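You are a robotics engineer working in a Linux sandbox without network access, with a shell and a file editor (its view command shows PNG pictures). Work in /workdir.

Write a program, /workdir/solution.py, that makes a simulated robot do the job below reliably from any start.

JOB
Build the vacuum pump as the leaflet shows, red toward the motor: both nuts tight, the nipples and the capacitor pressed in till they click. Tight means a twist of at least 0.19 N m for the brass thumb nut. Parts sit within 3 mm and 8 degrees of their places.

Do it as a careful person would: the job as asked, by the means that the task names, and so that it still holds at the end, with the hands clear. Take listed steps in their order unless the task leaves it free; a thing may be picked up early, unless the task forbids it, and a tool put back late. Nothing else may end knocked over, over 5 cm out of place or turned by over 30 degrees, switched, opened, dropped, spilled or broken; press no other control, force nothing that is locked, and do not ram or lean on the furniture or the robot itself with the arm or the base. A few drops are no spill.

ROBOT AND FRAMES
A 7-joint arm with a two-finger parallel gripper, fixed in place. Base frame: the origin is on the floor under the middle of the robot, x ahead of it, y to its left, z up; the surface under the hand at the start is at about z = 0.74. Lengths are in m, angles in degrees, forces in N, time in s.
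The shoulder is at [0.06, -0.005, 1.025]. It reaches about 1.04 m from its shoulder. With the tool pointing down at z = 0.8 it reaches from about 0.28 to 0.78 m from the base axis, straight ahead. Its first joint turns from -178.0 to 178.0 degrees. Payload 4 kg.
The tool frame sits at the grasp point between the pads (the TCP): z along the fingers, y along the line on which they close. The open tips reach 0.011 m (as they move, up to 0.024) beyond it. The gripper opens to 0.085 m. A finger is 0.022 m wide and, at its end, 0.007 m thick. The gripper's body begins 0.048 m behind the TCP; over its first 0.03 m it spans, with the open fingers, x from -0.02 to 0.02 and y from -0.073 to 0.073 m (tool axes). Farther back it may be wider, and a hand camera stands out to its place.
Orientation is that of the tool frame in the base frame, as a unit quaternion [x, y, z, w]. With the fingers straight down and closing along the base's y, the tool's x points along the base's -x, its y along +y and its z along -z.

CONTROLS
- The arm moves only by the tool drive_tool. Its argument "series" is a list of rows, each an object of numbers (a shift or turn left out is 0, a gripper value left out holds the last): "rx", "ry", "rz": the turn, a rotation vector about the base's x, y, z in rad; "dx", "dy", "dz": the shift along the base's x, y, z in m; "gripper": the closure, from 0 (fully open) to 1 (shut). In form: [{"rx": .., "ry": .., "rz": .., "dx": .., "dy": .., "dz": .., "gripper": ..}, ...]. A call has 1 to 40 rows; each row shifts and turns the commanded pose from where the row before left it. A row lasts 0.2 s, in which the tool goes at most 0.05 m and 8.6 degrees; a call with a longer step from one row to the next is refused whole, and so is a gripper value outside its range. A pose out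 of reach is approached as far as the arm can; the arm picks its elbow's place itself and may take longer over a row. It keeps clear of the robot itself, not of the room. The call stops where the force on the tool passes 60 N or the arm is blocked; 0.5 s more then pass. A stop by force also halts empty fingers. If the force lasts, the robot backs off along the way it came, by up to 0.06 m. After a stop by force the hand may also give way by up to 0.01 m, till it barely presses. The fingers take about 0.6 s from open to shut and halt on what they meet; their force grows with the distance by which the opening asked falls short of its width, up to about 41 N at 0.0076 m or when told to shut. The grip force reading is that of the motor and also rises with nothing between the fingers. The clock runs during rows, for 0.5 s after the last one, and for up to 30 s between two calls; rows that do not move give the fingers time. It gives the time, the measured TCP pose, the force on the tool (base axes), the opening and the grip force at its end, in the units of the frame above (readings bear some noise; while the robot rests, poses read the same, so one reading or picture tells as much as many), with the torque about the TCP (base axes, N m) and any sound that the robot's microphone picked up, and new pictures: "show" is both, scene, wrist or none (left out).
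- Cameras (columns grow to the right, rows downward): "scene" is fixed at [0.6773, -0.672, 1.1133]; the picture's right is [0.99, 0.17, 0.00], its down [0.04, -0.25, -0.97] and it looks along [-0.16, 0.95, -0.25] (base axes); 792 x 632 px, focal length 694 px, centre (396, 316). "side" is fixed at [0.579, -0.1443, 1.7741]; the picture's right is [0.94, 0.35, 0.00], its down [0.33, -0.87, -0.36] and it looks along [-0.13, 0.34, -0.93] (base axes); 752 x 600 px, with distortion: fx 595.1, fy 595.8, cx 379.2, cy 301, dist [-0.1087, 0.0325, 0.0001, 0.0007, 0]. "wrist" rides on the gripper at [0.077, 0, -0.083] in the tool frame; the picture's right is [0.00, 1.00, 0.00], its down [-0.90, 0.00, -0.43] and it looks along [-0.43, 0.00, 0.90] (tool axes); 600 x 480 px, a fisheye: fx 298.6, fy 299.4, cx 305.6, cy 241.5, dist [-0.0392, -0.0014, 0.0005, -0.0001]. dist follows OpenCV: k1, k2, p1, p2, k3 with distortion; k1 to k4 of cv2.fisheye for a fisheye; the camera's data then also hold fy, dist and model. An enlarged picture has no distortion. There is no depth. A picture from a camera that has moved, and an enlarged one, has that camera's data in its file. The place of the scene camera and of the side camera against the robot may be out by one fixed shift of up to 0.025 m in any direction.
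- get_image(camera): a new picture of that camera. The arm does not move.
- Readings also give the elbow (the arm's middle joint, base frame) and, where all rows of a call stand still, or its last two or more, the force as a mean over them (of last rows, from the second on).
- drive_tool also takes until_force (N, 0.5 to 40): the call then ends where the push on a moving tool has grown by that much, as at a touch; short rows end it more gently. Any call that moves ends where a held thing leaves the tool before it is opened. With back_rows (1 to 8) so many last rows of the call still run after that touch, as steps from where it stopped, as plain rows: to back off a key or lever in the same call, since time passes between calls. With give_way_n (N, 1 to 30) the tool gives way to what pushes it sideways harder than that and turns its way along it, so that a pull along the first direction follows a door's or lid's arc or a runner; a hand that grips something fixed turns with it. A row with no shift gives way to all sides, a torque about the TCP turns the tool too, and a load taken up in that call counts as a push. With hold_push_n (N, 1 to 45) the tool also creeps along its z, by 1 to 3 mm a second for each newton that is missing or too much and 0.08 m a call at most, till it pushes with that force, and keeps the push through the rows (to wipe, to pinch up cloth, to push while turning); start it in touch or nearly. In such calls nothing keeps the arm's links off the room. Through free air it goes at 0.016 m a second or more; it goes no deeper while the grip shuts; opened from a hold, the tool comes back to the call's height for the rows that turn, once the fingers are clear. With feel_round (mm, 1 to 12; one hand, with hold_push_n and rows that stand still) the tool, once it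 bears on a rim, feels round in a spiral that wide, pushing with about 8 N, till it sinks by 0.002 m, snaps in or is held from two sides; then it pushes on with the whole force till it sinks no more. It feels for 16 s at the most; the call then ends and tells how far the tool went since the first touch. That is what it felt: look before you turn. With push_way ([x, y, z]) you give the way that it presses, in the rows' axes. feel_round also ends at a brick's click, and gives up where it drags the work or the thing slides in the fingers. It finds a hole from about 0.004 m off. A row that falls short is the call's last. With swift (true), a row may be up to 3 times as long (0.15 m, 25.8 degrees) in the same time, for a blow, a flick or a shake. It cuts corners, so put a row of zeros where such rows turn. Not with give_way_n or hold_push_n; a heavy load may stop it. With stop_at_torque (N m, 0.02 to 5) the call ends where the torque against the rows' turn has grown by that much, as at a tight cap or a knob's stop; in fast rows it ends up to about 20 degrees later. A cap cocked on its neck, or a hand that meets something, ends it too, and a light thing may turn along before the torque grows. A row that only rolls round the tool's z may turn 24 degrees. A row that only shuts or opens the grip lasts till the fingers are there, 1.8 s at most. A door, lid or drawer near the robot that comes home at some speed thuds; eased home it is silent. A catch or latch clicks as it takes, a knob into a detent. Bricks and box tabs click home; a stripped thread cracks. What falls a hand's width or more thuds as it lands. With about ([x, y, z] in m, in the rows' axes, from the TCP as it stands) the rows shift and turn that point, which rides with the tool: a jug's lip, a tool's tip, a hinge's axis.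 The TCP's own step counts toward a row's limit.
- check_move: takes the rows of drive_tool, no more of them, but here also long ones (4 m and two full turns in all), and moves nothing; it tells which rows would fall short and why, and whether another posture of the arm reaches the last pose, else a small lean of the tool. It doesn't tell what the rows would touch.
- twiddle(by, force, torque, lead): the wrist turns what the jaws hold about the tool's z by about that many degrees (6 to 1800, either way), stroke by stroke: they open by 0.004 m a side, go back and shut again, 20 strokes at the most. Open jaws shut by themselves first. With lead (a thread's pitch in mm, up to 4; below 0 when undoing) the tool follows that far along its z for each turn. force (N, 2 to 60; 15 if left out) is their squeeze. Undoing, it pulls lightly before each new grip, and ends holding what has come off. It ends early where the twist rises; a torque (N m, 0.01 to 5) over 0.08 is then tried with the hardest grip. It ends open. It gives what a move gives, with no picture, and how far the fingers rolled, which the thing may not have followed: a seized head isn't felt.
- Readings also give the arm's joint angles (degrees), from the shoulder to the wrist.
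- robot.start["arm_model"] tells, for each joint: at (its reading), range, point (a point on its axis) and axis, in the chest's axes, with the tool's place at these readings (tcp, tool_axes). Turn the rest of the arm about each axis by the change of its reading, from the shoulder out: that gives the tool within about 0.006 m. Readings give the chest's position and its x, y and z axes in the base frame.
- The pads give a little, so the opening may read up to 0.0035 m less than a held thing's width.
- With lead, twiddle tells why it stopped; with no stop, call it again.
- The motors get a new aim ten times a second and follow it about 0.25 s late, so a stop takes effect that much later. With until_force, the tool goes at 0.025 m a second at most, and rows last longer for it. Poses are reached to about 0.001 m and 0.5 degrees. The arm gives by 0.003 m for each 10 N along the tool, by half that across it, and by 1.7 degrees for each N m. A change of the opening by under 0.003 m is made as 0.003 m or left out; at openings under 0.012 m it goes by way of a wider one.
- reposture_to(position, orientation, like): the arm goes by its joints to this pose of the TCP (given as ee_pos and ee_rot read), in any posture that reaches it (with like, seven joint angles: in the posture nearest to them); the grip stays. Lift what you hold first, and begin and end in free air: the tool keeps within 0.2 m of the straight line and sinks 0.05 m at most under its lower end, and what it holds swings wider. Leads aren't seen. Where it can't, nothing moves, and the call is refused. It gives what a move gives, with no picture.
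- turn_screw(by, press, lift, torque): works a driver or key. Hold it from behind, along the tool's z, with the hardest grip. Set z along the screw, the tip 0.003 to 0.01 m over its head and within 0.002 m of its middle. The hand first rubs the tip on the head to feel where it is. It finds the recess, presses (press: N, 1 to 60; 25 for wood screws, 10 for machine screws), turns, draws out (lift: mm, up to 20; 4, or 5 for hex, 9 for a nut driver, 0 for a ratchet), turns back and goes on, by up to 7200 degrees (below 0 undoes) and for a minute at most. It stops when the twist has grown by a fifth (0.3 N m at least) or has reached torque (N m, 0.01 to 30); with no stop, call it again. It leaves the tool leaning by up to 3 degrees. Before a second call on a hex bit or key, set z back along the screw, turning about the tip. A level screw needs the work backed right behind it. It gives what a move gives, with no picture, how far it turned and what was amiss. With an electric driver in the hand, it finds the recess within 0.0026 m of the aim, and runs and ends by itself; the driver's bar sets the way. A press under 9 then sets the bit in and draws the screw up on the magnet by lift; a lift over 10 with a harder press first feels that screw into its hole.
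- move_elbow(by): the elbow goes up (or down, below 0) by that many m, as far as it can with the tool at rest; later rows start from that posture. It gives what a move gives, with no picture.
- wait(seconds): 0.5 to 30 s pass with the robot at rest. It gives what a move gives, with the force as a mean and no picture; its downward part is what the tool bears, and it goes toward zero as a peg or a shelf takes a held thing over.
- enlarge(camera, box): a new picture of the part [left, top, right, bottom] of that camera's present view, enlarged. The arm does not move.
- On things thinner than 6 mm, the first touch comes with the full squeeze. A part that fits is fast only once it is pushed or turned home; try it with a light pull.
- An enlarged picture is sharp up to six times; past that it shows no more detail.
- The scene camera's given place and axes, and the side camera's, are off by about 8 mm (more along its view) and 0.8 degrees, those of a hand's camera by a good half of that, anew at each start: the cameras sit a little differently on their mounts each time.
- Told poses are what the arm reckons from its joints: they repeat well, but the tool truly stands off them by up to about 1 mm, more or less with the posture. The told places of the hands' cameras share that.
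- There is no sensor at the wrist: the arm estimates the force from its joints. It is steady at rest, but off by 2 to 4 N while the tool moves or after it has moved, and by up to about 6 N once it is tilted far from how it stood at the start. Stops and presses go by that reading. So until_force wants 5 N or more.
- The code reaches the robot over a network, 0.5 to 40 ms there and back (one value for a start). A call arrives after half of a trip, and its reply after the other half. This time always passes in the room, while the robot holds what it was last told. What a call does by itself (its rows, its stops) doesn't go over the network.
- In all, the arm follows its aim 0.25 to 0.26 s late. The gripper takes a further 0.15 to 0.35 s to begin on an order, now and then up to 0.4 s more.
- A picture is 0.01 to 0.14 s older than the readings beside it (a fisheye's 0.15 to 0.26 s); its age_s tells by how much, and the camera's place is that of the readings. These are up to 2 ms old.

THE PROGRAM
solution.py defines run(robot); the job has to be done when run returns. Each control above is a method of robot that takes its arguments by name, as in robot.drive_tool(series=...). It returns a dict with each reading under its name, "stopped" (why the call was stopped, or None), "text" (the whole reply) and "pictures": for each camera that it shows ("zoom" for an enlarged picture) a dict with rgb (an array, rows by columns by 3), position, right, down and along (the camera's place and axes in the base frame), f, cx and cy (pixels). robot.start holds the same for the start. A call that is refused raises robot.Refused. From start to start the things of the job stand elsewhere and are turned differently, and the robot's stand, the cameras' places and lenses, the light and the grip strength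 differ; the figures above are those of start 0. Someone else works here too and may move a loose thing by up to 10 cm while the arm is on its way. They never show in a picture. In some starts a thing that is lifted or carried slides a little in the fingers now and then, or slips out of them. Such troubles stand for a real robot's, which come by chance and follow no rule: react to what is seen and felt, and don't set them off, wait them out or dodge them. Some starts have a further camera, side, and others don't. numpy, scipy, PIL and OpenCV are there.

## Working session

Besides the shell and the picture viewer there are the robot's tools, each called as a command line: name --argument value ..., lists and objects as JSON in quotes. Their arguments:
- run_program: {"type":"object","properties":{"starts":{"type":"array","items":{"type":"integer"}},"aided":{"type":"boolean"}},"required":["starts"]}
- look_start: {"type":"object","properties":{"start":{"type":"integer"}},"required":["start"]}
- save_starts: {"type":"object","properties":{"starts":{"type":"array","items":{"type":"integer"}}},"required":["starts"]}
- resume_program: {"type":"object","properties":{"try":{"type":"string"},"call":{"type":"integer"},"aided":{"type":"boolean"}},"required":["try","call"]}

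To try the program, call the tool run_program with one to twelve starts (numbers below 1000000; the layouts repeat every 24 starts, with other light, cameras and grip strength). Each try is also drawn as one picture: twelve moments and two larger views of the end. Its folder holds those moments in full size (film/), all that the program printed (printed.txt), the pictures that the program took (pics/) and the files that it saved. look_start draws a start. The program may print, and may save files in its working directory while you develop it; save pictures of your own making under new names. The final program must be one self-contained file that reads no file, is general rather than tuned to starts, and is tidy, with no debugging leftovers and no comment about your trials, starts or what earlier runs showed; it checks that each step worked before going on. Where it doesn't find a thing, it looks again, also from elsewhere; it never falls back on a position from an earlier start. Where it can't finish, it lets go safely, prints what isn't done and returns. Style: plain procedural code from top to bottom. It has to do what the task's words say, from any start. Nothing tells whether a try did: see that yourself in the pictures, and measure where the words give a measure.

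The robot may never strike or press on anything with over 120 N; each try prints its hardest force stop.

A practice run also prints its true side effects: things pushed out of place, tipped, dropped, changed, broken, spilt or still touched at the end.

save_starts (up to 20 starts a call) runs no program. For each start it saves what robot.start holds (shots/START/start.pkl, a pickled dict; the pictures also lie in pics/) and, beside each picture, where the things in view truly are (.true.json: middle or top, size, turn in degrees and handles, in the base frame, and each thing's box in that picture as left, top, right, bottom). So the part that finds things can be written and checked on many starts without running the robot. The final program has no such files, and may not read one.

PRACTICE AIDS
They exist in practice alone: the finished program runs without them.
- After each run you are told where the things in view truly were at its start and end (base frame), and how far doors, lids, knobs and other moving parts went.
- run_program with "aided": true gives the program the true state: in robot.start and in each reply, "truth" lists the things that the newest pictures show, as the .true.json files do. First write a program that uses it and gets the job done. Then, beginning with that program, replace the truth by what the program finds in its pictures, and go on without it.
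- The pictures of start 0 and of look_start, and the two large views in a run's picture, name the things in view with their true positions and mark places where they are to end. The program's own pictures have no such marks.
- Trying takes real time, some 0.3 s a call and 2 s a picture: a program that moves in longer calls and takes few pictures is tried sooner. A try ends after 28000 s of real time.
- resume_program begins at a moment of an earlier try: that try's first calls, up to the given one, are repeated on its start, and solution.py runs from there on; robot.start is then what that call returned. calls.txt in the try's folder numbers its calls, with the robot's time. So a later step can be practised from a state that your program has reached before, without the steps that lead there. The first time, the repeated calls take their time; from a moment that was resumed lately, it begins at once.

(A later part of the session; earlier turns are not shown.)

View /tmp/w/a.png

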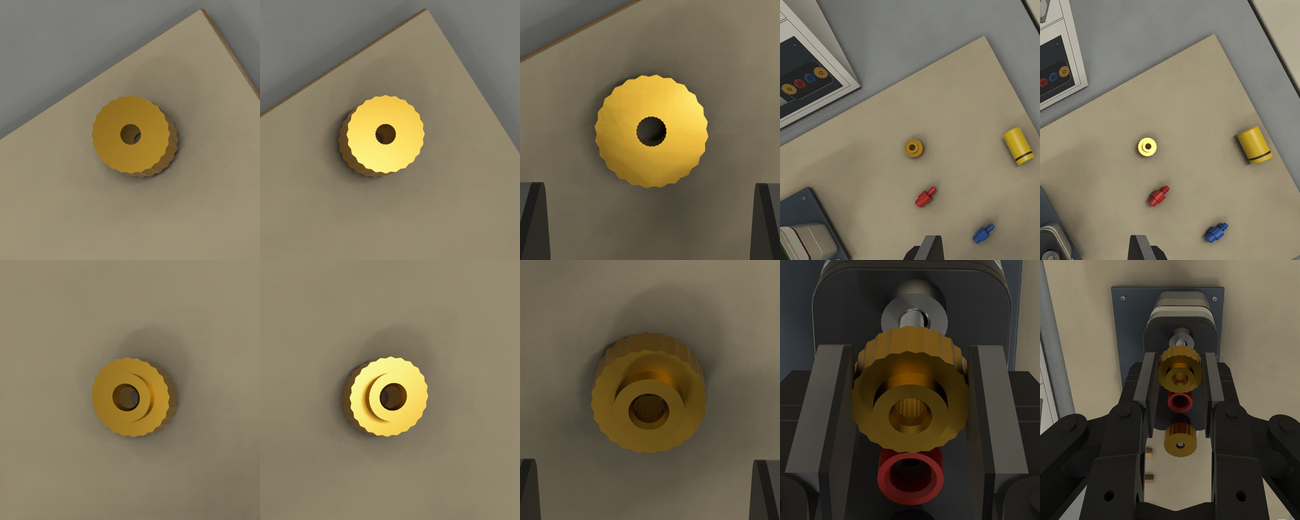

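```bash
cd /workdir && wc -l src/*.py solution.py && cat src/b_models.py && cat /tmp/w/n1.py
```

```text
    82 src/a_head.py
   178 src/b_models.py
   348 src/c_fit.py
   145 src/d_arm.py
   109 src/e_travel.py
   131 src/f_find.py
   414 src/g_search.py
   392 src/h_grip.py
   296 src/i_build.py
  2055 solution.py
  4150 total
# ---------------------------------------------------------------- the parts and the hand

def solid(profile, at=(0, 0), core=(0, 0), cut=False, frame=None):
    """A profile of (radius, height) swept round a point, or round a rectangle of half sizes core.

    A third number 0 marks a corner of the profile that pictures do not show as a line.
    """
    rows = np.array([(tuple(row) + (1,))[:3] for row in profile], float)
    rows[:, 1] += 1e-4 * np.arange(len(rows))
    return {"profile": rows, "at": np.array(at, float), "core": np.array(core, float), "cut": cut, "frame": frame}


def hole(profile, at=(0, 0)):
    return solid(profile, at, cut=True)


def pair(make, profile, distance):
    return [make(profile, (x, 0)) for x in (-distance, distance)]


def plate(thickness, bore=3.5):
    return [solid([(12, 0), (12, thickness)], core=(37.9, 14.9))] + pair(hole, [(bore, 0, 0), (bore, thickness)], STUD)


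def make_model(shapes, height, radius, step, play=0.25):
    """radius bounds the model, step spaces its edge points, and its true edges may be off by play."""
    return {"shapes": shapes, "height": height, "radius": radius, "step": step, "play": play,
            "middle": np.array([0, 0, height / 2]), "round": not shapes[0]["core"].any()}


# The pump's frame lies on the board under the bore, with x pointing away from the motor.
STUD, PORT, STUD_TOP, SOCKET = 39.0, 12.5, 118.0, (-83.1, 51.0)
BASE_PLATE = solid([(0.5, 6, 0), (0.5, 10)], (-35, 15), (88, 58))
MODELS = {
    "body": make_model([
        BASE_PLATE,
        solid([(12, 10, 0), (12, 55.9)], core=(37.9, 14.9)),
        hole([(17.75, 38), (17.75, 55.9)]),
        solid([(3.85, 38, 0), (3.85, 45.3), (2.6, 47)]),
        *pair(solid, [(2.7, 56, 0), (2.7, 103, 0), (3, 103, 0), (3, 116.5, 0), (2, STUD_TOP)], STUD),
        solid([(15, 10), (15, 24.2)], SOCKET),
        hole([(13.15, 11, 0), (13.15, 24.2)], SOCKET),
        solid([(22, 50, 0), (22, 65.8), (22, 90), (22, 103.6), (22, 115, 0), (18, 120, 0)],
              frame=shift(z=33) @ turn("y", -90))], STUD_TOP, 110, 3),
    "piston": make_model([solid([(15.55, 0), (17, 1.6), (17, 6), (7, 6, 0), (7, 18)]),
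                          hole([(5.5, 0), (4.5, 1.45), (4.5, 10, 0)])], 18, 19, 1.2),
    "diaphragm": make_model(plate(3) + [solid([(12, 3, 0), (12, 4.5), (7, 4.5, 0), (7, 13, 0), (6, 14)])], 14, 55, 2),
    "chamber plate": make_model(plate(11.8) + [hole([(18, 0), (18, 11.8)])], 12, 55, 2),
    "valve plate": make_model(plate(9.7)
                              + pair(hole, [(3, 0), (3, 3.8), (8.2, 3.8, 0), (8.2, 9.7)], PORT), 10, 55, 2),
    "valve": make_model([solid([(6.4, 0, 0), (7.45, 1.2), (7.45, 13.7), (6.3, 15, 0), (2.9, 15.3)])], 15, 11, 0.7),
    "gasket": make_model(plate(2) + pair(hole, [(8.75, 0, 0), (8.75, 2)], PORT), 2, 55, 2),
    "head": make_model(plate(12, 4) + pair(solid, [(9.5, 12), (9.5, 21)], PORT)
                       + pair(hole, [(6.25, 10, 0), (6.25, 19.4), (7.5, 21)], PORT)
                       + pair(hole, [(8.75, 0), (8.75, 7, 0)], PORT), 21, 55, 2),
    "collar": make_model([solid([(8.5, 0), (8.5, 9)]),
                          hole([(4.1, 0), (3.4, 1, 0), (3.4, 8, 0), (4.1, 9)])], 9, 10, 0.7),
    "nut": make_model([solid([(8, 0), (8, 4, 0), (12.3, 4), (12.3, 14)]),
                       hole([(3.2, 0), (3.2, 14)])], 14, 14, 0.9, 0.4),
    "nipple": make_model([solid([(4.85, 0), (5.9, 1.3, 0), (5.9, 9, 0), (7.8, 9), (7.8, 20), (3.25, 20, 0),
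                                 (3.25, 24, 0), (4.35, 24), (3.25, 28, 0), (4.35, 28), (3.1, 33)])], 33, 18, 0.8, 0.35),
    "capacitor": make_model([solid([(11.3, 0), (12.5, 1.3), (12.5, 36), (12.5, 38.9), (12.5, 43.9, 0), (11.4, 45),
                                    (9.4, 45)])], 45, 26, 1.2),
}

# The pump stands on a board with a label and two pairs of rails. Their frame is the pump's as it is first found.
BOARD = solid([(0.5, -10, 0), (0.5, 0)], (-35, -20), (398, 163))
TABLE_TOP = solid([(0.5, -40, 0), (0.5, -10)], (-35, 60), (475, 285))
LABEL = solid([(0.5, -1, 0), (0.5, 0)], (-390, -172), (37, 9))
RAILS = [solid([(0.5, 0, 0), (0.5, 8)], (x, 66), (3.5, 21.5)) for x in (-378, -322, -248, -192)]
BENCH = make_model([BOARD, TABLE_TOP, LABEL] + RAILS, 0, 2000, 4)
LEAFLET = make_model([solid([(0.5, -3, 0), (0.5, 0)], (0, 149.6), (209.6, 149.6), frame=turn("x", 60))], 0, 400, 6, 2)

# For each part: its model, its colour, and the tilts at which it can rest, the usual one first.
PARTS = {
    "piston": ("piston", "white", (0, 131, 180, 90)),
    "diaphragm": ("diaphragm", "red", (0, 180)),
    "chamber plate": ("chamber plate", "white", (0,)),
    "valve plate": ("valve plate", "white", (0, 180)),
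    "red valve": ("valve", "red", (0, 90, 180)),
    "blue valve": ("valve", "blue", (0, 90, 180)),
    "gasket": ("gasket", "green", (0,)),
    "head": ("head", "black", (0, 180)),
    "collar": ("collar", "grey", (0, 90)),
    "nut": ("nut", "brass", (0, 90, 180)),
    "red nipple": ("nipple", "red", (90, 0)),
    "blue nipple": ("nipple", "blue", (90, 0)),
    "capacitor": ("capacitor", "yellow", (90, 0, 180)),
}
SAME_BOTH_WAYS_UP = ("chamber plate", "gasket", "collar")

# Grips on an upright part: the width, the heights to which the fingertips may reach, and the directions of closing.
ANY_WAY, ACROSS, LENGTHWISE = range(0, 360, 15), (90, 270), (0, 180)
GRIPS = {
    "piston": [(14, (13, 14.5), ANY_WAY)],
    "diaphragm": [(14, (6, 8), ANY_WAY)],
    "chamber plate": [(54, (2.5, 4.5, 6.5), ACROSS)],
    "valve plate": [(54, (2, 3.5, 5), ACROSS)],
    "valve": [(15, (7.5, 10), ANY_WAY)],
    "gasket": [(54, (-2, -0.5, 0.6), ACROSS)],
    "head": [(54, (2.5, 4.5, 6.5), ACROSS), (44, (13.5,), LENGTHWISE)],
    "collar": [(17, (1.5, 4), ANY_WAY)],
    "nut": [(24.5, (6, 8.5, 10.8), ANY_WAY)],
    "nipple": [(15.4, (11, 14), ANY_WAY)],
    "capacitor": [(25, (25,), ANY_WAY)],
}
# Grips on a round part that is not upright: the width, and where along its axis.
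SIDE_GRIPS = {"piston": (34, 4), "valve": (15, 10), "collar": (17, 7), "nut": (24.5, 10), "nipple": (15.4, 17.5),
              "capacitor": (25, 26)}

# The leaflet's steps: each part with its place in the pump's frame.
STEPS = [("piston", (0, 0, 38)), ("diaphragm", (0, 0, 56)), ("chamber plate", (0, 0, 59)), ("valve plate", (0, 0, 71)),
         ("red valve", (-PORT, 0, 74.5)), ("blue valve", (PORT, 0, 74.5)), ("gasket", (0, 0, 81)), ("head", (0, 0, 83)),
         ("collar", (-STUD, 0, 96)), ("collar", (STUD, 0, 96)), ("nut", (-STUD, 0, 105)), ("nut", (STUD, 0, 105)),
         ("red nipple", (-PORT, 0, 96.5)), ("blue nipple", (PORT, 0, 96.5)), ("capacitor", (*SOCKET, 12))]

UPPER_ARM, FOREARM, WRIST = 420.8, 314.3, 309.5


def tip_reach(gap):
    """How far the fingertips stand beyond the TCP at this opening."""
    return np.sqrt(57.15 ** 2 - (gap / 2 - 6) ** 2) - 32.75


def box(xs, ys, zs):
    """A box along the tool's axes: the pose that takes tool points into it, and its half sizes."""
    bounds = np.array([xs, ys, zs], float)
    return pose_of(-bounds.mean(axis=1)), np.abs(bounds[:, 1] - bounds[:, 0]) / 2


def link(start, end, half_width, half_thickness):
    """A box between two points (y, z) of the tool's middle plane."""
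    way, middle = np.subtract(end, start), np.add(end, start) / 2
    return (inverse(shift(0, *middle) @ turn("x", heading(way))),
            np.array([half_width, np.linalg.norm(way) / 2 + half_thickness, half_thickness]))


def finger_boxes(gap):
    tip, boxes = tip_reach(gap), []
    for side in (-1, 1):
        y = gap / 2
        boxes += [box((-11, 11), (side * y, side * (y + 7)), (tip - 38, tip)),
                  box((-9, 9), (side * (y + 6), side * (y + 14.5)), (tip - 44, tip - 6.5)),
                  link((side * (y + 7), tip - 45), (side * (y + 25), tip - 52), 14, 7),
                  link((side * (y + 7), tip - 45), (side * 12.7, -77), 19.5, 6),
                  link((side * (y + 25), tip - 52), (side * (62 + 0.07 * gap), -80), 14, 8)]
    return boxes


HAND_BOXES = [box((-20, 20), (-38, 38), (-85, -64)), box((-37, 37), (-37, 37), (-340, -85)),
              box((-60, -37), (-15, 15), (-115, -75)), box((37, 101), (-15, 15), (-115, -78)),
              box((37, 85), (-48, 48), (-160, -130))]


def box_points(boxes, spacing):
    points = []
    for frame, half in boxes:
        grid = np.stack(np.meshgrid(*[np.linspace(-1, 1, int(2 * h / spacing) + 2) for h in half]), -1).reshape(-1, 3)
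        points.append(apply(inverse(frame), grid[np.abs(grid).max(axis=1) == 1] * half))
    return np.vstack(points)


@lru_cache(maxsize=64)
def hand_points(gap):
    """Points on the hand's surface in the tool frame, densest at the fingertips."""
    fingers = finger_boxes(gap)
    tips = box_points(fingers, 3.5)
    return np.vstack([tips[tips[:, 2] > tip_reach(gap) - 12], box_points(fingers, 10), box_points(HAND_BOXES, 18)])


def model_points(model):
    """Points along all corners of a part."""
    if "points" not in model:
        model["points"] = np.vstack([ring(shape, r, z, 3)[0] for shape in model["shapes"] if not shape["cut"]
                                     for r, z, _ in shape["profile"]])
    return model["points"]


exec(open('/workdir/dev/offline.py').read())
log=lambda *a:print(*[np.round(x,2) if isinstance(x,(float,np.floating,np.ndarray)) else x for x in a]); NOTE=[]
note=lambda *a:NOTE.append(a)
def job_for(r,n):
    f='/tmp/w/job_%s.pkl'%r
    global search
    if not os.path.exists(f):
        s=search; search=lambda *a:None; job=rebuild(r); search=s; pickle.dump((job['pump'],job['mount'],job['fixed'][2][1]),open(f,'wb'))
    pump,mount,leaf=pickle.load(open(f,'rb'))
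    job={'fixed':[],'mount':mount,'loose':[],'held':None,'false finds':[],'shoulder':np.array([60,-5,1025.]),'camera':CAM0,'clicked':False}
    set_bench(job,pump); job['fixed'].append((LEAFLET,leaf))
    job['built']=[{'name':a,'model':model_of(a),'pose':pump@shift(*p)} for a,p in STEPS[:n]]; return job
def insp(r,n,z,gap):
    global look,travel
    job=job_for(r,n); Z=zooms(r); V=[load_raw(Z[k],job['mount'],gap=gap) for k in (z,z+1)]; it=iter(V)
    look=lambda *a:next(it); travel=lambda *a:None; job['tool']=V[0]['tool']; job['gap']=gap
    return inspect(job,*STEPS[n]),V,job
if __name__=='__main__':
    A=[]
    for r,n,z,gap in [('049_start434',10,109,36),('049_start434',11,121,32.5),('049_start434',11,123,36),('049_start434',11,125,60)]:
        p,V,job=insp(r,n,z,gap); A.append(overlay(V[0],[(MODELS['nut'],NOTE[-1][3])]))
    sheet(A,'/tmp/w/a.png',2,480)
```

```bash
cd /workdir && cat src/g_search.py
```

```text
# ---------------------------------------------------------------- finding the loose parts

def model_of(name):
    return MODELS[PARTS[name][0]]


def middle_of(part):
    return apply(part["pose"], part["model"]["middle"])


def ground(job, point):
    """The height of the highest flat thing under a point: the table, the board, or a plate of the pump."""
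    local = apply(inverse(job["pump"]), point)
    levels = [(shape, 0) for shape in (BASE_PLATE, MODELS["body"]["shapes"][1])]
    levels += [(model_of(name)["shapes"][0], place[2]) for name, place in STEPS[:len(job["built"])]
               if not model_of(name)["round"]]
    tops = [foot + shape["profile"][-1, 1] for shape, foot in levels
            if core_distance(shape, local) < shape["profile"][-1, 0] + 1]
    lowest = 0 if core_distance(BOARD, apply(inverse(job["bench"]), point)) < 1.5 else -10
    return job["pump"][2, 3] + max([lowest] + [top for top in tops if top < max(local[2], 11)])


def resting(model, place, yaw, tilt):
    """The pose of a part that rests at this tilt with its middle over a place."""
    pose = turn("z", yaw) @ turn("y", tilt) @ shift(*-model["middle"])
    return pose_of(place) @ raised(pose, -apply(pose, model_points(model))[:, 2].min())


def turned(model, pose, spin):
    """The pose after a turn about the part's middle, in the part's axes."""
    return pose @ shift(*model["middle"]) @ spin @ shift(*-model["middle"])


def plan_view(job, view):
    """The picture's colours and edges as seen straight down from its place, at 0.6 mm to the pixel on the board."""
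    eye, height, size = view["camera"][:3, 3], job["pump"][2, 3] + 8, len(view["rgb"])
    camera = pose_of(eye) @ turn("z", heading(view["camera"][:3, 0])) @ turn("x", 180)
    square = np.array([(-1, -1), (1, -1), (1, 1), (-1, 1)])
    corners = apply(inverse(camera), on_level(view, (square + 1) * size / 2, height))[:, :2]
    middle = apply(inverse(camera), on_level(view, (size / 2, size / 2), height))[:2]
    corners = np.clip(corners, middle - 200, middle + 200) / 0.6
    plan = {"camera": camera, "f": (eye[2] - height) / 0.6, "centre": -corners.min(axis=0), "height": height}
    marks = plan["centre"] + middle / 0.6 + 50 * square
    warp = cv2.getPerspectiveTransform(np.float32(project(view, on_level(plan, marks, height))), np.float32(marks))
    span = [6 * int(np.ceil(length / 6)) for length in np.ptp(corners, axis=0)]
    rgb, tone = (cv2.warpPerspective(view[key], warp, span, borderMode=cv2.BORDER_REPLICATE) for key in ("rgb", "tone"))
    plan["colours"] = colour_bits(rgb)
    plan["maps"] = {shrink: find_edges(tone, view["grain"], shrink) for shrink in (2, 3)}
    table = apply(job["bench"], np.c_[TABLE_TOP["at"] + square * (TABLE_TOP["core"] + 15), np.full(4, 8)])
    plan["open"] = cv2.fillConvexPoly(np.zeros(span[::-1], np.uint8), plan_pixels(plan, table), 1)
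    plan["open"] &= cv2.warpPerspective(np.ones((size, size), np.uint8), warp, span)
    plan["unknown"] = plan["open"].copy()
    for finger in finger_boxes(view["gap"]):
        cover(plan, apply(view["tool"], box_points([finger], 100)))
    return plan


def plan_pixels(plan, points):
    return np.round(np.clip(project(plan, points), -9000, 9000)).astype(np.int32)


def cover(plan, points):
    """Takes the patch that the points span off the plan."""
    patch = cv2.convexHull(plan_pixels(plan, points))
    cv2.fillConvexPoly(plan["open"], patch, 0)
    cv2.fillConvexPoly(plan["unknown"], patch, 0)
    cv2.polylines(plan["unknown"], [patch], True, 0, 6)


def blank_out(plans, things):
    """Takes known things off the plans; of low and wide ones, on which a part may lie, only the edges."""
    for plan, (model, pose) in product(plans, things):
        for shape in model["shapes"]:
            frame = pose if shape["frame"] is None else pose @ shape["frame"]
            rings = [apply(frame, ring(shape, r + model["play"], z, 4)[0]) for r, z, _ in shape["profile"]]
            if shape["cut"] or (shape["core"].min() > 10 and rings[-1][:, 2].max() < TABLE + 45):
                cv2.polylines(plan["unknown"], [plan_pixels(plan, points) for points in rings], True, 0, 6)
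            else:
                cover(plan, np.vstack(rings))


def plans_of(job, views):
    plans = [plan_view(job, view) for view in views]
    blank_out(plans, obstacles(job))
    return plans


def likely_places(plan, model, colour, tilt):
    """Where the part's outline from above lies best on the plan, as (score, place, yaw)."""
    shrink = 2 if model["round"] else 3
    side = int(model["radius"] / 0.6)
    coloured = cv2.blur(colour_map(plan, colour).astype(np.float32), (side, side)) > 0.15
    gate = (plan["open"] & coloured)[::shrink, ::shrink]
    if not gate.any():
        return []
    left, top, width, height = cv2.boundingRect(gate)
    maps, pose = sift(plan["maps"][shrink], plan["unknown"]), resting(model, (0, 0, 0), 0, tilt)
    points, tangents, _ = outline(model, apply(inverse(pose), (0, 0, 400)))
    every = max(1, len(points) // 80)
    points, normals = apply(pose, points[::every]), np.cross(tangents[::every] @ pose[:3, :3].T, UP)
    yaws = range(0, 180, 5) if not model["round"] else range(0, 360, 10) if tilt % 180 else [0]
    spins = [(inverse(plan["camera"]) @ turn("z", yaw))[:2, :3].T for yaw in yaws]
    scores = np.array([match(maps, points @ spin / 0.6 / shrink + (left, top), normals @ spin, (height, width))
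                       for spin in spins])
    best = peaks(scores.max(axis=0) * gate[top:top + height, left:left + width], 4, model["radius"] / 0.6 / shrink)
    return [(score, on_level(plan, ((u + left) * shrink, (v + top) * shrink), plan["height"]),
             yaws[scores[:, v, u].argmax()]) for score, (u, v) in best if score > 0.2]


def things_near(job, model, pose):
    """The known things that may hide some of a part."""
    parts = [part for part in job["loose"]
             if np.linalg.norm(middle_of(part) - pose[:3, 3]) < part["model"]["radius"] + model["radius"] + 15]
    things = [(BENCH, raised(job["bench"], -1.5))]
    if np.linalg.norm(pose[:3, 3] - job["pump"][:3, 3]) < 170:
        parts += [part for part in job["built"] if not part["model"]["round"]]
        things += job["fixed"][:1]
    return things + [(part["model"], part["pose"]) for part in parts]


def sweep(views, model, poses, within, others):
    """Shifts poses with one middle to where the outline lies best on all the pictures. Gives (score, pose) pairs."""
    middle, cell = apply(poses[0], model["middle"]), max(0.6, model["radius"] / 40)
    level = np.arange(-within, within, cell)
    shifts = np.stack(np.meshgrid(level, level, np.arange(-12, 22, 1.5)), -1).reshape(len(level), -1, 3)
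    moves = [np.float32(project(view, middle + shifts) - project(view, middle)) for view in views]
    found = []
    for pose in poses:
        total = 0.03 * (shifts[..., 2] == 0)
        for view, moved in zip(views, moves):
            scores, shrink = shift_scores(view, model, pose, within + 14, cell, others)
            scores = scores + cv2.dilate(scores, np.ones((3, 3)))
            total += sample(scores, moved / shrink + len(scores) // 2) / (2 * len(views))
        found.append((total.max(), pose_of(shifts.reshape(-1, 3)[total.argmax()]) @ pose))
    return found


def likelihood(views, model, pose, others):
    """The edge support of a pose, lessened if the pictures show little of it; 0 if it lies inside another thing."""
    for other, place in others:
        if inside(other["shapes"], apply(inverse(place) @ pose, model_points(model)), 1.5).mean() > 0.1:
            return 0.0
    seen = sum(share_in_sight(view, model, pose, others) for view in views)
    return edge_support(views, model, pose, others) * min(1, seen / 1.3)


def pin_down(job, views, name, pose, within):
    """Fits a part that lies near a pose. Gives the part with a score from 0 to 1."""
    model, tilts = model_of(name), PARTS[name][2]
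    others = things_near(job, model, pose)
    corners = apply(raised(pose, 4), model_points(model)[::5])
    views = [view for view in views if in_sight(view, corners, others).mean() > 0.45]
    if not model["round"]:
        spins = [turn("x", roll) @ turn("y", pitch) for roll, pitch in [(0, 0), (-13, 0), (13, 0), (0, -9), (0, 9)]]
    elif abs(pose[2, 2]) > 0.8:
        spins = [np.eye(4)] + [turn("z", way) @ turn("x", 22) for way in range(0, 360, 90)]
    else:
        spins = [twist(np.r_[0, 0, 0, pose[2, :3] * np.radians(yaw)]) for yaw in range(0, 360, 12)]
    reaches = (2, 1.2, 0.8, 0.5) if model["round"] else (4, 3, 2, 1.2, 0.7)
    found = []
    for _, guess in best_of(sweep(views, model, [turned(model, pose, spin) for spin in spins], within, others), 2):
        free = fit(views, model, guess, (3, 3, 3, 8, 8, 8), reaches, others)
        tilt = min(tilts, key=lambda rest: abs(rest - angle(free[:3, 2], UP)))
        middle = apply(free, model["middle"])
        flat = resting(model, (*middle[:2], ground(job, middle)), heading(free[:3, 2 if tilt % 180 else 0]), tilt)
        flat = fit(views, model, flat, (3, 3, 0.05, 0.01, 0.01, 8), reaches, others)
        found += [(likelihood(views, model, free, others), free), (1.08 * likelihood(views, model, flat, others), flat)]
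    support, pose = best_of(found, 1)[0]
    if not model["round"]:
        # All plates have the same rim and stud holes. Their further shapes tell them apart, where these show.
        plain = abs(pose[2, 2]) < 0.3 or (name == "diaphragm" and pose[2, 2] < 0)
        support *= np.clip(edge_support(views, model, pose, others, first_shape=3) / 0.6, 0.78 * plain, 1)
    if model["round"] and any(np.linalg.norm(middle_of(part) - apply(pose, model["middle"])) < 10.7
                              for part in job["loose"] + job["built"] if part["model"]["round"]):
        support = 0.0
    if name == "head" and views and port_colours(views, pose) < 0:
        pose = pose @ turn("z", 180)
    if (name in SAME_BOTH_WAYS_UP and pose[2, 2] < 0) or (model is MODELS["valve"] and dot_on_top(views, pose) < 0):
        pose = turned(model, pose, turn("x", 180))
    return make_part(name, pose, support, views)


def make_part(name, pose, support, views):
    """A part as the pictures show it; its score counts its edges and its colour."""
    model = model_of(name)
    share = max([0] + [colour_share(view, apply(pose, model_points(model)), PARTS[name][1]) for view in views])
    part = {"name": name, "model": model, "pose": pose, "score": support * min(1, share / 0.4)}
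    part["views"] = views  # dev
    return part


def dot_on_top(views, pose):
    """Above 0 if the valve's dark dot is on the end that the pose has on top."""
    votes = 0
    for view, (height, sign) in product(views, [(15, 1), (0, -1)]):
        dot = apply(pose, ring(solid([(2, height)]), 2, height, 1)[0])
        if angle(sign * pose[:3, 2], view["camera"][:3, 3] - dot[0]) < 72:
            votes += sign * (colour_share(view, dot, "grey") - 0.2)
    return votes


def port_colours(views, pose):
    """Near 1 if the head's red port is on its -x side, near -1 if it is on the other."""
    ports = [apply(pose, ring(solid([(9, 21)], (x, 0)), 9, 21, 3)[0]) for x in (-PORT, PORT)]
    return np.mean([sign * (colour_share(view, port, "red") - colour_share(view, port, "blue"))
                    for view in views for sign, port in zip((1, -1), ports)])


def missing(job):
    """The names of the parts whose places are not known, the largest first."""
    names = [name for name, _ in STEPS]
    for part in job["loose"] + job["built"]:
        names.remove(part["name"])
    return sorted(names, key=lambda name: -model_of(name)["radius"])


def trust(job, name, point):
    """Less than 1 where a closer look has shown that the part is not."""
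    return 0.6 ** sum(name == other and np.linalg.norm(point[:2] - place[:2]) < 12
                      for other, place in job["false finds"])


def candidates(job, views, plans, name, tilts):
    """Fits a part to its likeliest places at each of the tilts. Gives (score, part) pairs."""
    model, tried, found = model_of(name), [], []
    for count, tilt in enumerate(tilts):
        guesses = [(score * trust(job, name, place), place, yaw) for plan in plans
                   for score, place, yaw in likely_places(plan, model, PARTS[name][1], tilt)]
        for _, place, yaw in best_of(guesses, 40):
            if len(tried) == 4 + 3 * count or any(score > 0.85 for score, _ in found):
                break
            if all(np.linalg.norm(place - other) > 9 for other in tried):
                tried.append(place)
                for rest in tilts:
                    part = pin_down(job, views, name, resting(model, (*place[:2], ground(job, place)), yaw, rest), 12)
                    found.append((part["score"] * trust(job, name, middle_of(part)), part))
    return found


def search(job, views, least=0.45):
    """Looks for the missing parts in the pictures and notes those that it finds, the plain cases first."""
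    plans = plans_of(job, views)
    for rests, enough in ((1, max(least, 0.6)), (None, least)):
        for name in missing(job):
            score, part = best_of(candidates(job, views, plans, name, PARTS[name][2][:rests]) + [(0, None)], 1)[0]
            if score > enough:
                job["loose"].append(part)
                blank_out(plans, [(part["model"], part["pose"])])


def all_turns(model):
    """Turns of a part, 18 degrees apart; a plate is also spun in steps of 9."""
    yaws = [0] if model["round"] else range(0, 180, 9)
    turns = [turn("z", way) @ turn("y", tilt) @ turn("z", yaw) for tilt in range(0, 181, 18)
             for way in np.linspace(0, 360, int(19 * np.sin(np.radians(tilt))) + 1, endpoint=False) for yaw in yaws]
    if model["round"]:
        return turns
    on_edge = [turn("z", way) @ turn("x", roll) for way, roll in product(range(0, 360, 6), (72, 90, 108, 126))]
    return [spin for spin in turns if not -0.9 < spin[2, 2] < 0.5] + on_edge


def unexplained(job, view, colour):
    """The view with only such edges as border on the colour and belong to no known thing."""
    unknown = cv2.dilate(colour_map(view, colour), np.ones((9, 9), np.uint8))
    for model, pose in obstacles(job):
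        points, tangents, _ = edges_in_view(view, model, pose)
        dashes = points[:, None] + tangents[:, None] * model["step"] * np.array([[-0.6], [0.6]])
        cv2.polylines(unknown, list(plan_pixels(view, apply(pose, dashes))), False, 0, 5)
    return dict(view, unknown=unknown, maps={})


def best_place(views, model, pose):
    """Shifts a pose far and wide, and a little up and down, to where most of the pictures show its outline."""
    middle, maps, points = apply(pose, model["middle"]), [], []
    for view in views:
        scores, shrink = shift_scores(view, model, pose, 135, max(0.8, model["radius"] / 30), ())
        corner = project(view, middle) - len(scores) // 2 * shrink
        maps.append((view, cv2.dilate(scores, np.ones((3, 3))), corner, shrink))
        points += [on_level(view, corner + place * shrink, middle[2] + np.arange(-18, 19, 2)[:, None])
                   for _, place in peaks(scores, 3, 8)]
    points, eye = np.vstack(points), np.mean([view["camera"][:3, 3] for view in views], axis=0)
    scores = [sample(scores, (project(view, points[None]) - corner) / shrink)[0]
              for view, scores, corner, shrink in maps]
    total = np.sort(scores, axis=0)[-3:].mean(axis=0)
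    best = points[total.argmax()]
    return total.max(), pose_of(best) @ tipping(middle - eye, best - eye) @ pose_of(-middle) @ pose


def odd_candidates(job, views, name, near):
    """Fits a part that may lean on something or lie on the pump, round a point and about level with it."""
    model, tried, found = model_of(name), [], []
    views = [view for view in views if in_sight(view, near[None])[0]]
    sifted = [unexplained(job, view, PARTS[name][1]) for view in views]
    guesses = [best_place(sifted, model, pose_of(near) @ spin @ shift(*-model["middle"]))
               for spin in all_turns(model) if views]
    for _, pose in best_of(guesses, 400):
        middle = apply(pose, model["middle"])
        if len(tried) < 16 and sum(np.linalg.norm(middle - other) < 12 for other in tried) < 4:
            tried.append(middle)
            pose = fit(views, model, pose, (4, 4, 6, 12, 12, 12), (2.5, 2, 1.5, 1) if model["round"] else (5, 4, 3, 2))
            part = pin_down(job, views, name, pose, 4)
            found.append((part["score"] * trust(job, name, middle_of(part)), part))
    return found


def search_any_pose(job, views, name, points):
    """Looks for one part round each of the points, however it may lie, and notes it if it is found."""
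    found = candidates(job, views, plans_of(job, views), name, PARTS[name][2])
    found += [entry for point in points for entry in odd_candidates(job, views, name, point)]
    job["loose"] += [part for score, part in best_of(found, 1) if score > 0.45]
    for score, part in best_of(found, 1): log(" ONPUMP", score, six(inverse(job["pump"]) @ part["pose"]))  # dev


def known(job, name):
    return [part for part in job["loose"] if part["name"] == name]


def survey(job, wanted):
    """Looks over the whole table, each time from other places, with the fingers out of the way."""
    views, points, back = [], [], heading(job["bench"][:3, 1])
    aside, spin, least = [(0, 0, 0.45), (60, 30, 0.38), (-60, -30, 0.3)][job["surveys"] % 3]
    stations = np.linspace(-430, 360, 6) + aside
    for x in stations if apply(inverse(job["bench"]), job["tool"][:3, 3])[0] < -35 else stations[::-1]:
        point = apply(job["bench"], (x, -120, 0))
        if view_from(job, point, back + spin + 0.3 * wrap(heading(point - job["shoulder"]) - back), 25, (0, 0, 400)):
            open_to(job, 85)
            points += [apply(job["bench"], (x, y, 0)) for y in (-110, 105)]
            views += [look(job, point, 165) for point in points[-2:]]
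    job["loose"], job["surveys"] = [], job["surveys"] + 1
    search(job, views, least)
    if not known(job, wanted):
        search_any_pose(job, views, wanted, [point + 8 * UP for point in points])
    log(" SURVEY", missing(job), [round(part["score"], 2) for part in job["loose"]])  # dev


def look_twice(job, point, half, distance):
    """Pictures of a point from its left and its right, or else from where the pump does not hide it."""
    yaw, stations = heading(point - job["shoulder"]), []
    for pitch, side in product((25, 0, 45), (-1, 1)):
        place = np.array([side / 3, -0.2, 1]) * distance
        ray = np.outer(range(20, 150, 8), unit((hand_down(yaw, pitch) @ job["camera"])[:3, :3] @ -place))
        stations.append((min(8, clearance(built(job), pose_of(point), ray)), pitch, place))
    return [look(job, point, half) for _, pitch, place in best_of(stations, 2)
            if view_from(job, point, yaw, pitch, place)]


def look_closely(job, part):
    """The part as close pictures show it, in whichever way it rests. If two leave doubt, two more are taken."""
    name, model, middle = part["name"], part["model"], middle_of(part)
    views = look_twice(job, middle, model["radius"] + 20, 210)
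    seen = pin_down(job, views, name, part["pose"], 10)
    if seen["score"] < 0.8:
        found = candidates(job, views, plans_of(job, views), name, PARTS[name][2])
        seen = best_of(found + [(seen["score"], seen)], 1)[0][1]
    if seen["score"] < 0.65:
        seen = best_of(odd_candidates(job, views, name, middle) + [(seen["score"] + 0.05, seen)], 1)[0][1]
    log("   close", name, seen["score"], round(angle(seen["pose"][:3, 2], UP)))  # dev
    if 0.35 < seen["score"] < 0.7:
        middle, yaw = middle_of(seen), heading(middle - job["shoulder"])
        views += [look(job, middle, model["radius"] + 20) for pitch, place in [(0, (0, -30, 210)), (40, (0, -80, 210))]
                  if view_from(job, middle, yaw, pitch, place)]
        seen = pin_down(job, views, name, seen["pose"], 6)
        log("   closer", name, seen["score"], round(angle(seen["pose"][:3, 2], UP)))  # dev
    note("found", name, views, seen["pose"])  # dev
    return seen


def forget(job, part):
    job["loose"] = [other for other in job["loose"] if other is not part]


def look_round(job, point, lost=None):
    """Looks for the missing parts round a point, near the pump also from behind it; for a lost one, in any pose."""
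    point, yaw = np.r_[point[:2], job["pump"][2, 3]], heading(point - job["shoulder"])
    count = 4 if np.linalg.norm(point - job["pump"][:3, 3]) < 150 else 2
    views = [look(job, point, 150) for pitch, side in [(25, -1), (25, 1), (0, 1), (0, -1)][:count]
             if view_from(job, point, yaw, pitch, (110 * side, -70, 340))]
    search(job, views, 0.62 if lost else 0.45)
    if lost in missing(job):
        search_any_pose(job, views, lost, point + np.outer((12, 42, 72, 102)[:count], UP))
    log(" ROUND", missing(job))  # dev


def confirm(job, part, least):
    """Measures how a known part lies now. If it has gone, looks round for it and gives None."""
    forget(job, part)
    seen = look_closely(job, part)
    if seen["score"] > least:
        job["loose"].append(seen)
        return seen
    if seen["score"] < 0.56:
        job["false finds"].append((part["name"], middle_of(part)))
    if max(part["score"], seen["score"]) >= 0.56:
        look_round(job, middle_of(part))
    return None


def nearest(parts, point):
    return sorted(parts, key=lambda part: np.linalg.norm(middle_of(part) - point))


def locate(job, name):
    """Finds a loose part of this name."""
    for least in (0.65, 0.62, 0.6, 0.56):
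        if not known(job, name):
            survey(job, name)
        if not known(job, name):
            break
        part = confirm(job, nearest(known(job, name), job["tool"][:3, 3])[0], least)
        if part is not None:
            return part
    raise Setback("it is nowhere to be seen")
```

```bash
cd /workdir && cat src/i_build.py
```

```text
# ---------------------------------------------------------------- putting parts in

# For each model: the part that takes it, and three heights over its place: where its foot enters that part,
# below which it may be let go, and down to which the fingers lower it.
FITS = {"piston": ("body", 18, 14.5, 7), "diaphragm": ("body", 62, 3, 0), "chamber plate": ("body", 59, 3, 0),
        "valve plate": ("body", 47, 3, 0), "valve": ("valve plate", 6.5, 3, 0), "gasket": ("body", 37, 6, 3),
        "head": ("body", 35, 3, 0), "collar": ("body", 22, 3, 0), "nut": ("body", 13, 8.5, 5.5),
        "nipple": ("head", 8, 4, 0), "capacitor": ("body", 12.5, 10, 5)}
CLICKING = ("nipple", "capacitor")


def upright_hand(job, name, place):
    """The hand's turn over a place, in the pump's frame: it closes across the row of studs, or beside the motor."""
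    hands = [hand_down(yaw) for yaw in ((90, 270) if name == "capacitor" else (0, 180))]
    outward = heading(apply(job["pump"], place) - job["shoulder"])
    return min(hands, key=lambda hand: abs(wrap(heading((job["pump"] @ hand)[:3, 0]) - outward)))


def tips_over(job, name, place, height, gap):
    """The tool pose that has the fingertips this high over a place."""
    return job["pump"] @ shift(*place) @ shift(z=height + tip_reach(gap)) @ upright_hand(job, name, place)


def seat_of(job, part, place):
    """The tool's pose, as seen from a place, in which the held part sits in that place."""
    yaw = heading((upright_hand(job, part["name"], place) @ part["in_hand"])[:3, 0])
    if not part["model"]["round"]:
        yaw = 0 if part["name"] == "head" else 180 * round(yaw / 180)
    return turn("z", yaw) @ inverse(part["in_hand"])


def sight_pump(job, views, held=()):
    """Adds a picture of the whole pump to the views and measures the pump in them.

    If it has been pushed aside, it is noted at its new place, with all that is built on it.
    """
    body, before, others = MODELS["body"], job["pump"], built(job)[1:] + list(held)
    views.append(look(job, apply(before, (-25, 8, 60)), 105))
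    starts, found = [(0.1, before)], []
    for yaw in sorted(range(-12, 13, 2), key=abs):
        starts += [(0, pose) for _, pose in slide(views[-1], body, before @ turn("z", yaw), 30, 0.5, 2, others)]
        for bonus, pose in starts[len(found):]:
            pose = fit(views, body, pose, (1, 1, 0.3, 0.05, 0.05, 0.1 if bonus else 1), (2, 1.2, 0.8, 0.5), others)
            found.append((edge_support(views, body, pose, others) + bonus, pose))
        support, pump = best_of(found, 1)[0]
        if support > 0.58:
            break
    log("   pump", [round(s, 2) for s, _ in found], six(inverse(before) @ pump))  # dev
    note("pump", "body", views, pump, others)  # dev
    if support < 0.4:
        raise Setback("the pump does not show where it stood")
    if np.linalg.norm(pump[:2, 3] - before[:2, 3]) > 1.5 or angle(pump[:3, 0], before[:3, 0]) > 1.5:
        log("   SLID")  # dev
        set_pump(job, raised(pump, before[2, 3] - pump[2, 3]))
        for part in job["built"]:
            part["pose"] = job["pump"] @ inverse(before) @ part["pose"]
    return pump


def sight_place(job, part, place):
    """Measures the held part and its place in the same pictures. Gives the pose of the place."""
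    host, views = FITS[PARTS[part["name"]][0]][0], [look_at_held(job, built(job))]
    if part["score"] < 0.4 or next_rest(part["model"], part["in_hand"], 9) is not None:
        raise Setback("it has turned in the fingers")
    held = [(part["model"], job["tool"] @ part["in_hand"])]
    pump = sight_pump(job, views, held)
    if host == "body":
        return pump @ shift(*place)
    host = next(other for other in job["built"] if other["name"] == host)
    pose = fit(views, host["model"], pump @ inverse(job["pump"]) @ host["pose"], (1, 1, 0.05, 0.01, 0.01, 1),
               (1.5, 1, 0.6, 0.4), built(job, host) + held)
    log("   host", edge_support(views, host["model"], pose, built(job, host) + held), six(inverse(pump) @ pose))  # dev
    note("host", host["name"], views, pose, built(job, host) + held)  # dev
    return pose @ shift(*np.subtract(place, dict(STEPS)[host["name"]]))


def settle(job, tool):
    """Comes down onto a pose, again if the arm ends beside it. Gives the shift to add to further aims."""
    trim = np.eye(4)
    move(job, tool, step=4)
    for _ in range(3):
        miss = (tool[:3, 3] - job["tool"][:3, 3]) * (1, 1, 0)
        log("   settle", six(inverse(tool) @ job["tool"]))  # dev
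        if np.linalg.norm(miss) < 0.45:
            break
        trim = pose_of(0.8 * miss) @ trim
        move(job, raised(trim @ tool, 4), trim @ tool, step=4)
    return trim


def lower_in(job, part, place):
    """Lowers the held part into its place. Where it catches, it is lifted and aimed anew."""
    _, entry, held, rest = FITS[PARTS[part["name"]][0]]
    for aside in [(0, 0), (0, 0), (0.8, 0), (-0.8, 0), (0, 0.8), (0, -0.8)]:
        travel(job, raised(job["pump"] @ shift(*place) @ seat_of(job, part, place), entry + 10))
        goal = sight_place(job, part, place) @ shift(*aside)
        seat = goal @ seat_of(job, part, place)
        drop_over(job, raised(seat, entry + 4))  # dev
        seat = settle(job, raised(seat, entry + 2)) @ seat
        for force in (7, 8):
            short = feel_to(job, raised(seat, rest - 0.5), force)
            log("   down", six(inverse(goal) @ job["tool"] @ part["in_hand"])[:3], job["force"])  # dev
            if rest - 0.5 + short < held:
                return
        move(job, raised(seat, entry + 10), step=8)
    raise Setback("it does not go in")


def press(job, pushes):
    """Pushes along the fingers with each of these forces, until a click is heard; then eases off."""
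    for push in pushes:
        if not job["clicked"]:
            call(job, "drive_tool", series=[{}] * 5, hold_push_n=min(push, 45))
            if push > 45:
                call(job, "drive_tool", series=[{"dz": -0.0001 * (push - 45)}] * 3)
            log("   press", push, job["tool"][2, 3] - job["pump"][2, 3], job["force"], job["clicked"])  # dev
    call(job, "drive_tool", series=[{}] * 3, hold_push_n=6)
    job["aim"] = job["tool"]


def put_in(job, part, place):
    """Puts the held part into its place and lets go of it."""
    job["clicked"] = False
    lower_in(job, part, place)
    if PARTS[part["name"]][0] in CLICKING:
        press(job, [24])
    let_go(job)
    rise(job, 30)


def inspect(job, name, place):
    """The part that stands in a place, with its height over that place; None if none shows there."""
    model, entry = model_of(name), FITS[PARTS[name][0]][1]
    travel(job, tips_over(job, name, place, max(model["height"], entry) + 25, job["gap"]))
    view, axes = look(job, apply(job["pump"], place + model["middle"]), model["radius"] + 18), job["tool"][:3, :3]
    goal = sight_pump(job, [view]) @ shift(*place)
    found, others = [(0, goal)], built(job)
    for z, aside in product(np.arange(-2, entry, 2), (0, -1, 1)):
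        if z < 15 or best_of(found, 1)[0][0] < 0.7:
            pose = pose_of(aside * axes[:, 1] + z * UP) @ goal
            pose = fit([view], model, pose, (0.15, 0.7, 2, 1, 0.5, 1), (1.5, 1, 0.6, 0.4), others, axes)
            # A fit that ends below the place has found the part underneath.
            if pose[2, 3] > goal[2, 3] - 3:
                found.append((edge_support([view], model, pose, others), pose))
    support, pose = best_of(found, 1)[0]
    part = dict(make_part(name, pose, support, [view]), height=pose[2, 3] - goal[2, 3])
    part["pose"] = job["pump"] @ shift(*place) @ inverse(goal) @ pose
    log("   inspect", support, part["score"], six(inverse(goal) @ pose))  # dev
    note("seated", name, [view], pose, others)  # dev
    return part if part["score"] > (0.25 if job["clicked"] else 0.53) else None


def press_on(job, name, place, height):
    """Pushes a part that stands this high over its place down with the fingertips. Tells if they felt it.

    A nipple is pushed by its shoulder and kept straight by its barb.
    """
    model = model_of(name)
    nipple = model is MODELS["nipple"]
    level, gap = (20, 8) if nipple else (model["height"], 0 if name == "piston" else 7) if model["round"] else (0, 40)
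    open_to(job, 24 if nipple else gap)
    settle(job, tips_over(job, name, place, height + model["height"] + 5, gap))
    if nipple:
        feel_to(job, raised(job["aim"], -15), 8)
        open_to(job, 0)
    lowest = tips_over(job, name, place, level - 6, gap)[2, 3]
    feel_to(job, raised(job["aim"], lowest - job["tool"][2, 3]), 10)
    felt = job["tool"][2, 3] > lowest + 2
    log("   pressed", job["tool"][2, 3] - tips_over(job, name, place, level, gap)[2, 3], job["force"], job["gap"])  # dev
    if felt and (PARTS[name][0] in CLICKING or name == "piston"):
        press(job, [20] if name == "piston" else [34, 45, 53])
    if nipple:
        open_to(job, 24)
    rise(job, 30)
    open_to(job, 40)
    return felt


def tighten(job, part, place):
    """Runs a nut down its stud until the wrist feels a twist that is well over the one asked for."""
    open_to(job, 36)
    tool = tips_over(job, "nut", place, part["height"] + 6, 24.5)
    stop, rolled = "", 0
    if feel_to(job, settle(job, raised(tool, 14)) @ tool, 9, 5) < 3.5:
        for _ in range(7):
            free = 360 * (part["height"] + 1.5) - rolled
            torque = 0.3 if stop or free < -300 else 0.4
            reply = call(job, "twiddle", by=float(np.clip(free, 300, 1800)), lead=1.0, torque=torque)
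            stop, rolled = reply["stopped"] or "", rolled + reply["fingers rolled"]
            log("   twiddle", rolled, reply["stopped"], job["tool"][2, 3] - tool[2, 3], job["force"])  # dev
            if stop and not ("strokes slip" in stop and torque > 0.3):
                break
        job["aim"] = job["tool"]
    rise(job, 30)
    if "rose to the torque" not in stop:
        raise Setback("it does not get tight")


def make_fast(job, part, place):
    """Brings a part that stands in its place all the way home, and checks it."""
    name = part["name"]
    unclicked = PARTS[name][0] in CLICKING and not job["clicked"]
    if name == "nut":
        if SKIP_NUTS: job["built"].append(part); return  # dev
        tighten(job, part, place)
        part = inspect(job, name, place)
    elif unclicked or name == "piston" or part["height"] > 2.5:
        part = inspect(job, name, place) if press_on(job, name, place, part["height"]) else None
    if part is None:
        raise Setback("it has left its place")
    if not job["clicked"] and (unclicked or part["height"] > 3):
        job["loose"] += [] if name == "nut" else [part]
        raise Setback("it does not go home")
    part["pose"] = shift(*part["pose"][:2, 3], job["pump"][2, 3] + place[2]) @ turn("z", heading(part["pose"][:3, 0]))
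    job["built"].append(part)


def feel_for_piston(job, place):
    """Gives the piston, pushed straight, if it has fallen into its bore; the empty bore looks too much like it."""
    for part in known(job, "piston"):
        aside = np.linalg.norm((middle_of(part) - apply(job["pump"], place))[:2])
        if part["score"] > 0.65 and (aside > 6 or angle(part["pose"][:3, 2], UP) > 35):
            return None
    travel(job, tips_over(job, "piston", place, 60, job["gap"]))
    part = inspect(job, "piston", place) if press_on(job, "piston", place, 25) else None
    if part is not None:
        job["loose"] = [other for other in job["loose"] if other["name"] != "piston"]
    return part


def recover(job, name, place):
    """After a setback: empties the hand and looks for what it has lost. Gives the part if it stands in its place."""
    if job["held"] is not None:
        put_down(job)
        open_to(job, 85)
        travel(job, tips_over(job, "head", (0, 0, STUD_TOP), 60, 85))
        sight_pump(job, [])
    goal = apply(job["pump"], place)
    if name in missing(job):
        move(job, raised(job["aim"], 30), until_force=15)
        open_to(job, 60)
        if np.linalg.norm((job["last held"] - goal)[:2]) > 40:
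            look_round(job, job["last held"], name)
    part = inspect(job, name, place) if name in missing(job) and name != "piston" else None
    if part is None and name in missing(job):
        look_round(job, goal, name)
    return feel_for_piston(job, place) if name == "piston" else part


def build_step(job, name, place):
    """One step of the leaflet, tried again after each setback."""
    job["clicked"], job["last held"] = False, apply(job["pump"], place)
    if PROBE and name == "valve plate": open_to(job, 60); log(" EMPTY", name); inspect(job, name, place)  # dev
    overturn(job, name)  # dev
    for attempt in range(12):
        try:
            part = recover(job, name, place) if attempt else None
            if part is None:
                put_in(job, fetch(job, name), place)
                part = inspect(job, name, place)
            if part is None:
                raise Setback("it does not show in its place")
            make_fast(job, part, place)
            return
        except Setback as setback:
            log(" SETBACK", name, setback)  # dev
            dump(job, "setback%d_%d" % (len(job["built"]), attempt))  # dev
            print(f"{name}: {setback}")
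    raise Setback(f"the {name} could not be fitted")


def stand_clear(job):
    """Sets down what the hand still holds and takes the hand up, away from the pump."""
    for _ in range(3):
        try:
            if job["held"] is not None:
                put_down(job)
            travel(job, ready_pose(job))
            return
        except Setback as setback:
            print(f"Clearing the hand: {setback}")


def run(robot):
    job = start_job(robot)
    try:
        find_bench(job)
        log(six(job["pump"]), six(job["mount"]), six(inverse(job["pump"]) @ job["fixed"][2][1]))  # dev
        for name, place in STEPS:
            dump(job, "job%d" % len(job["built"])); log("STEP", len(job["built"]), name)  # dev
            build_step(job, name, place)
    except Setback as setback:
        print(f"Stopped: {setback}.")
    stand_clear(job)
    left = [name for name, _ in STEPS[len(job["built"]):]]
    print("Not done: " + ", ".join(left) if left else "The pump is built.")
```

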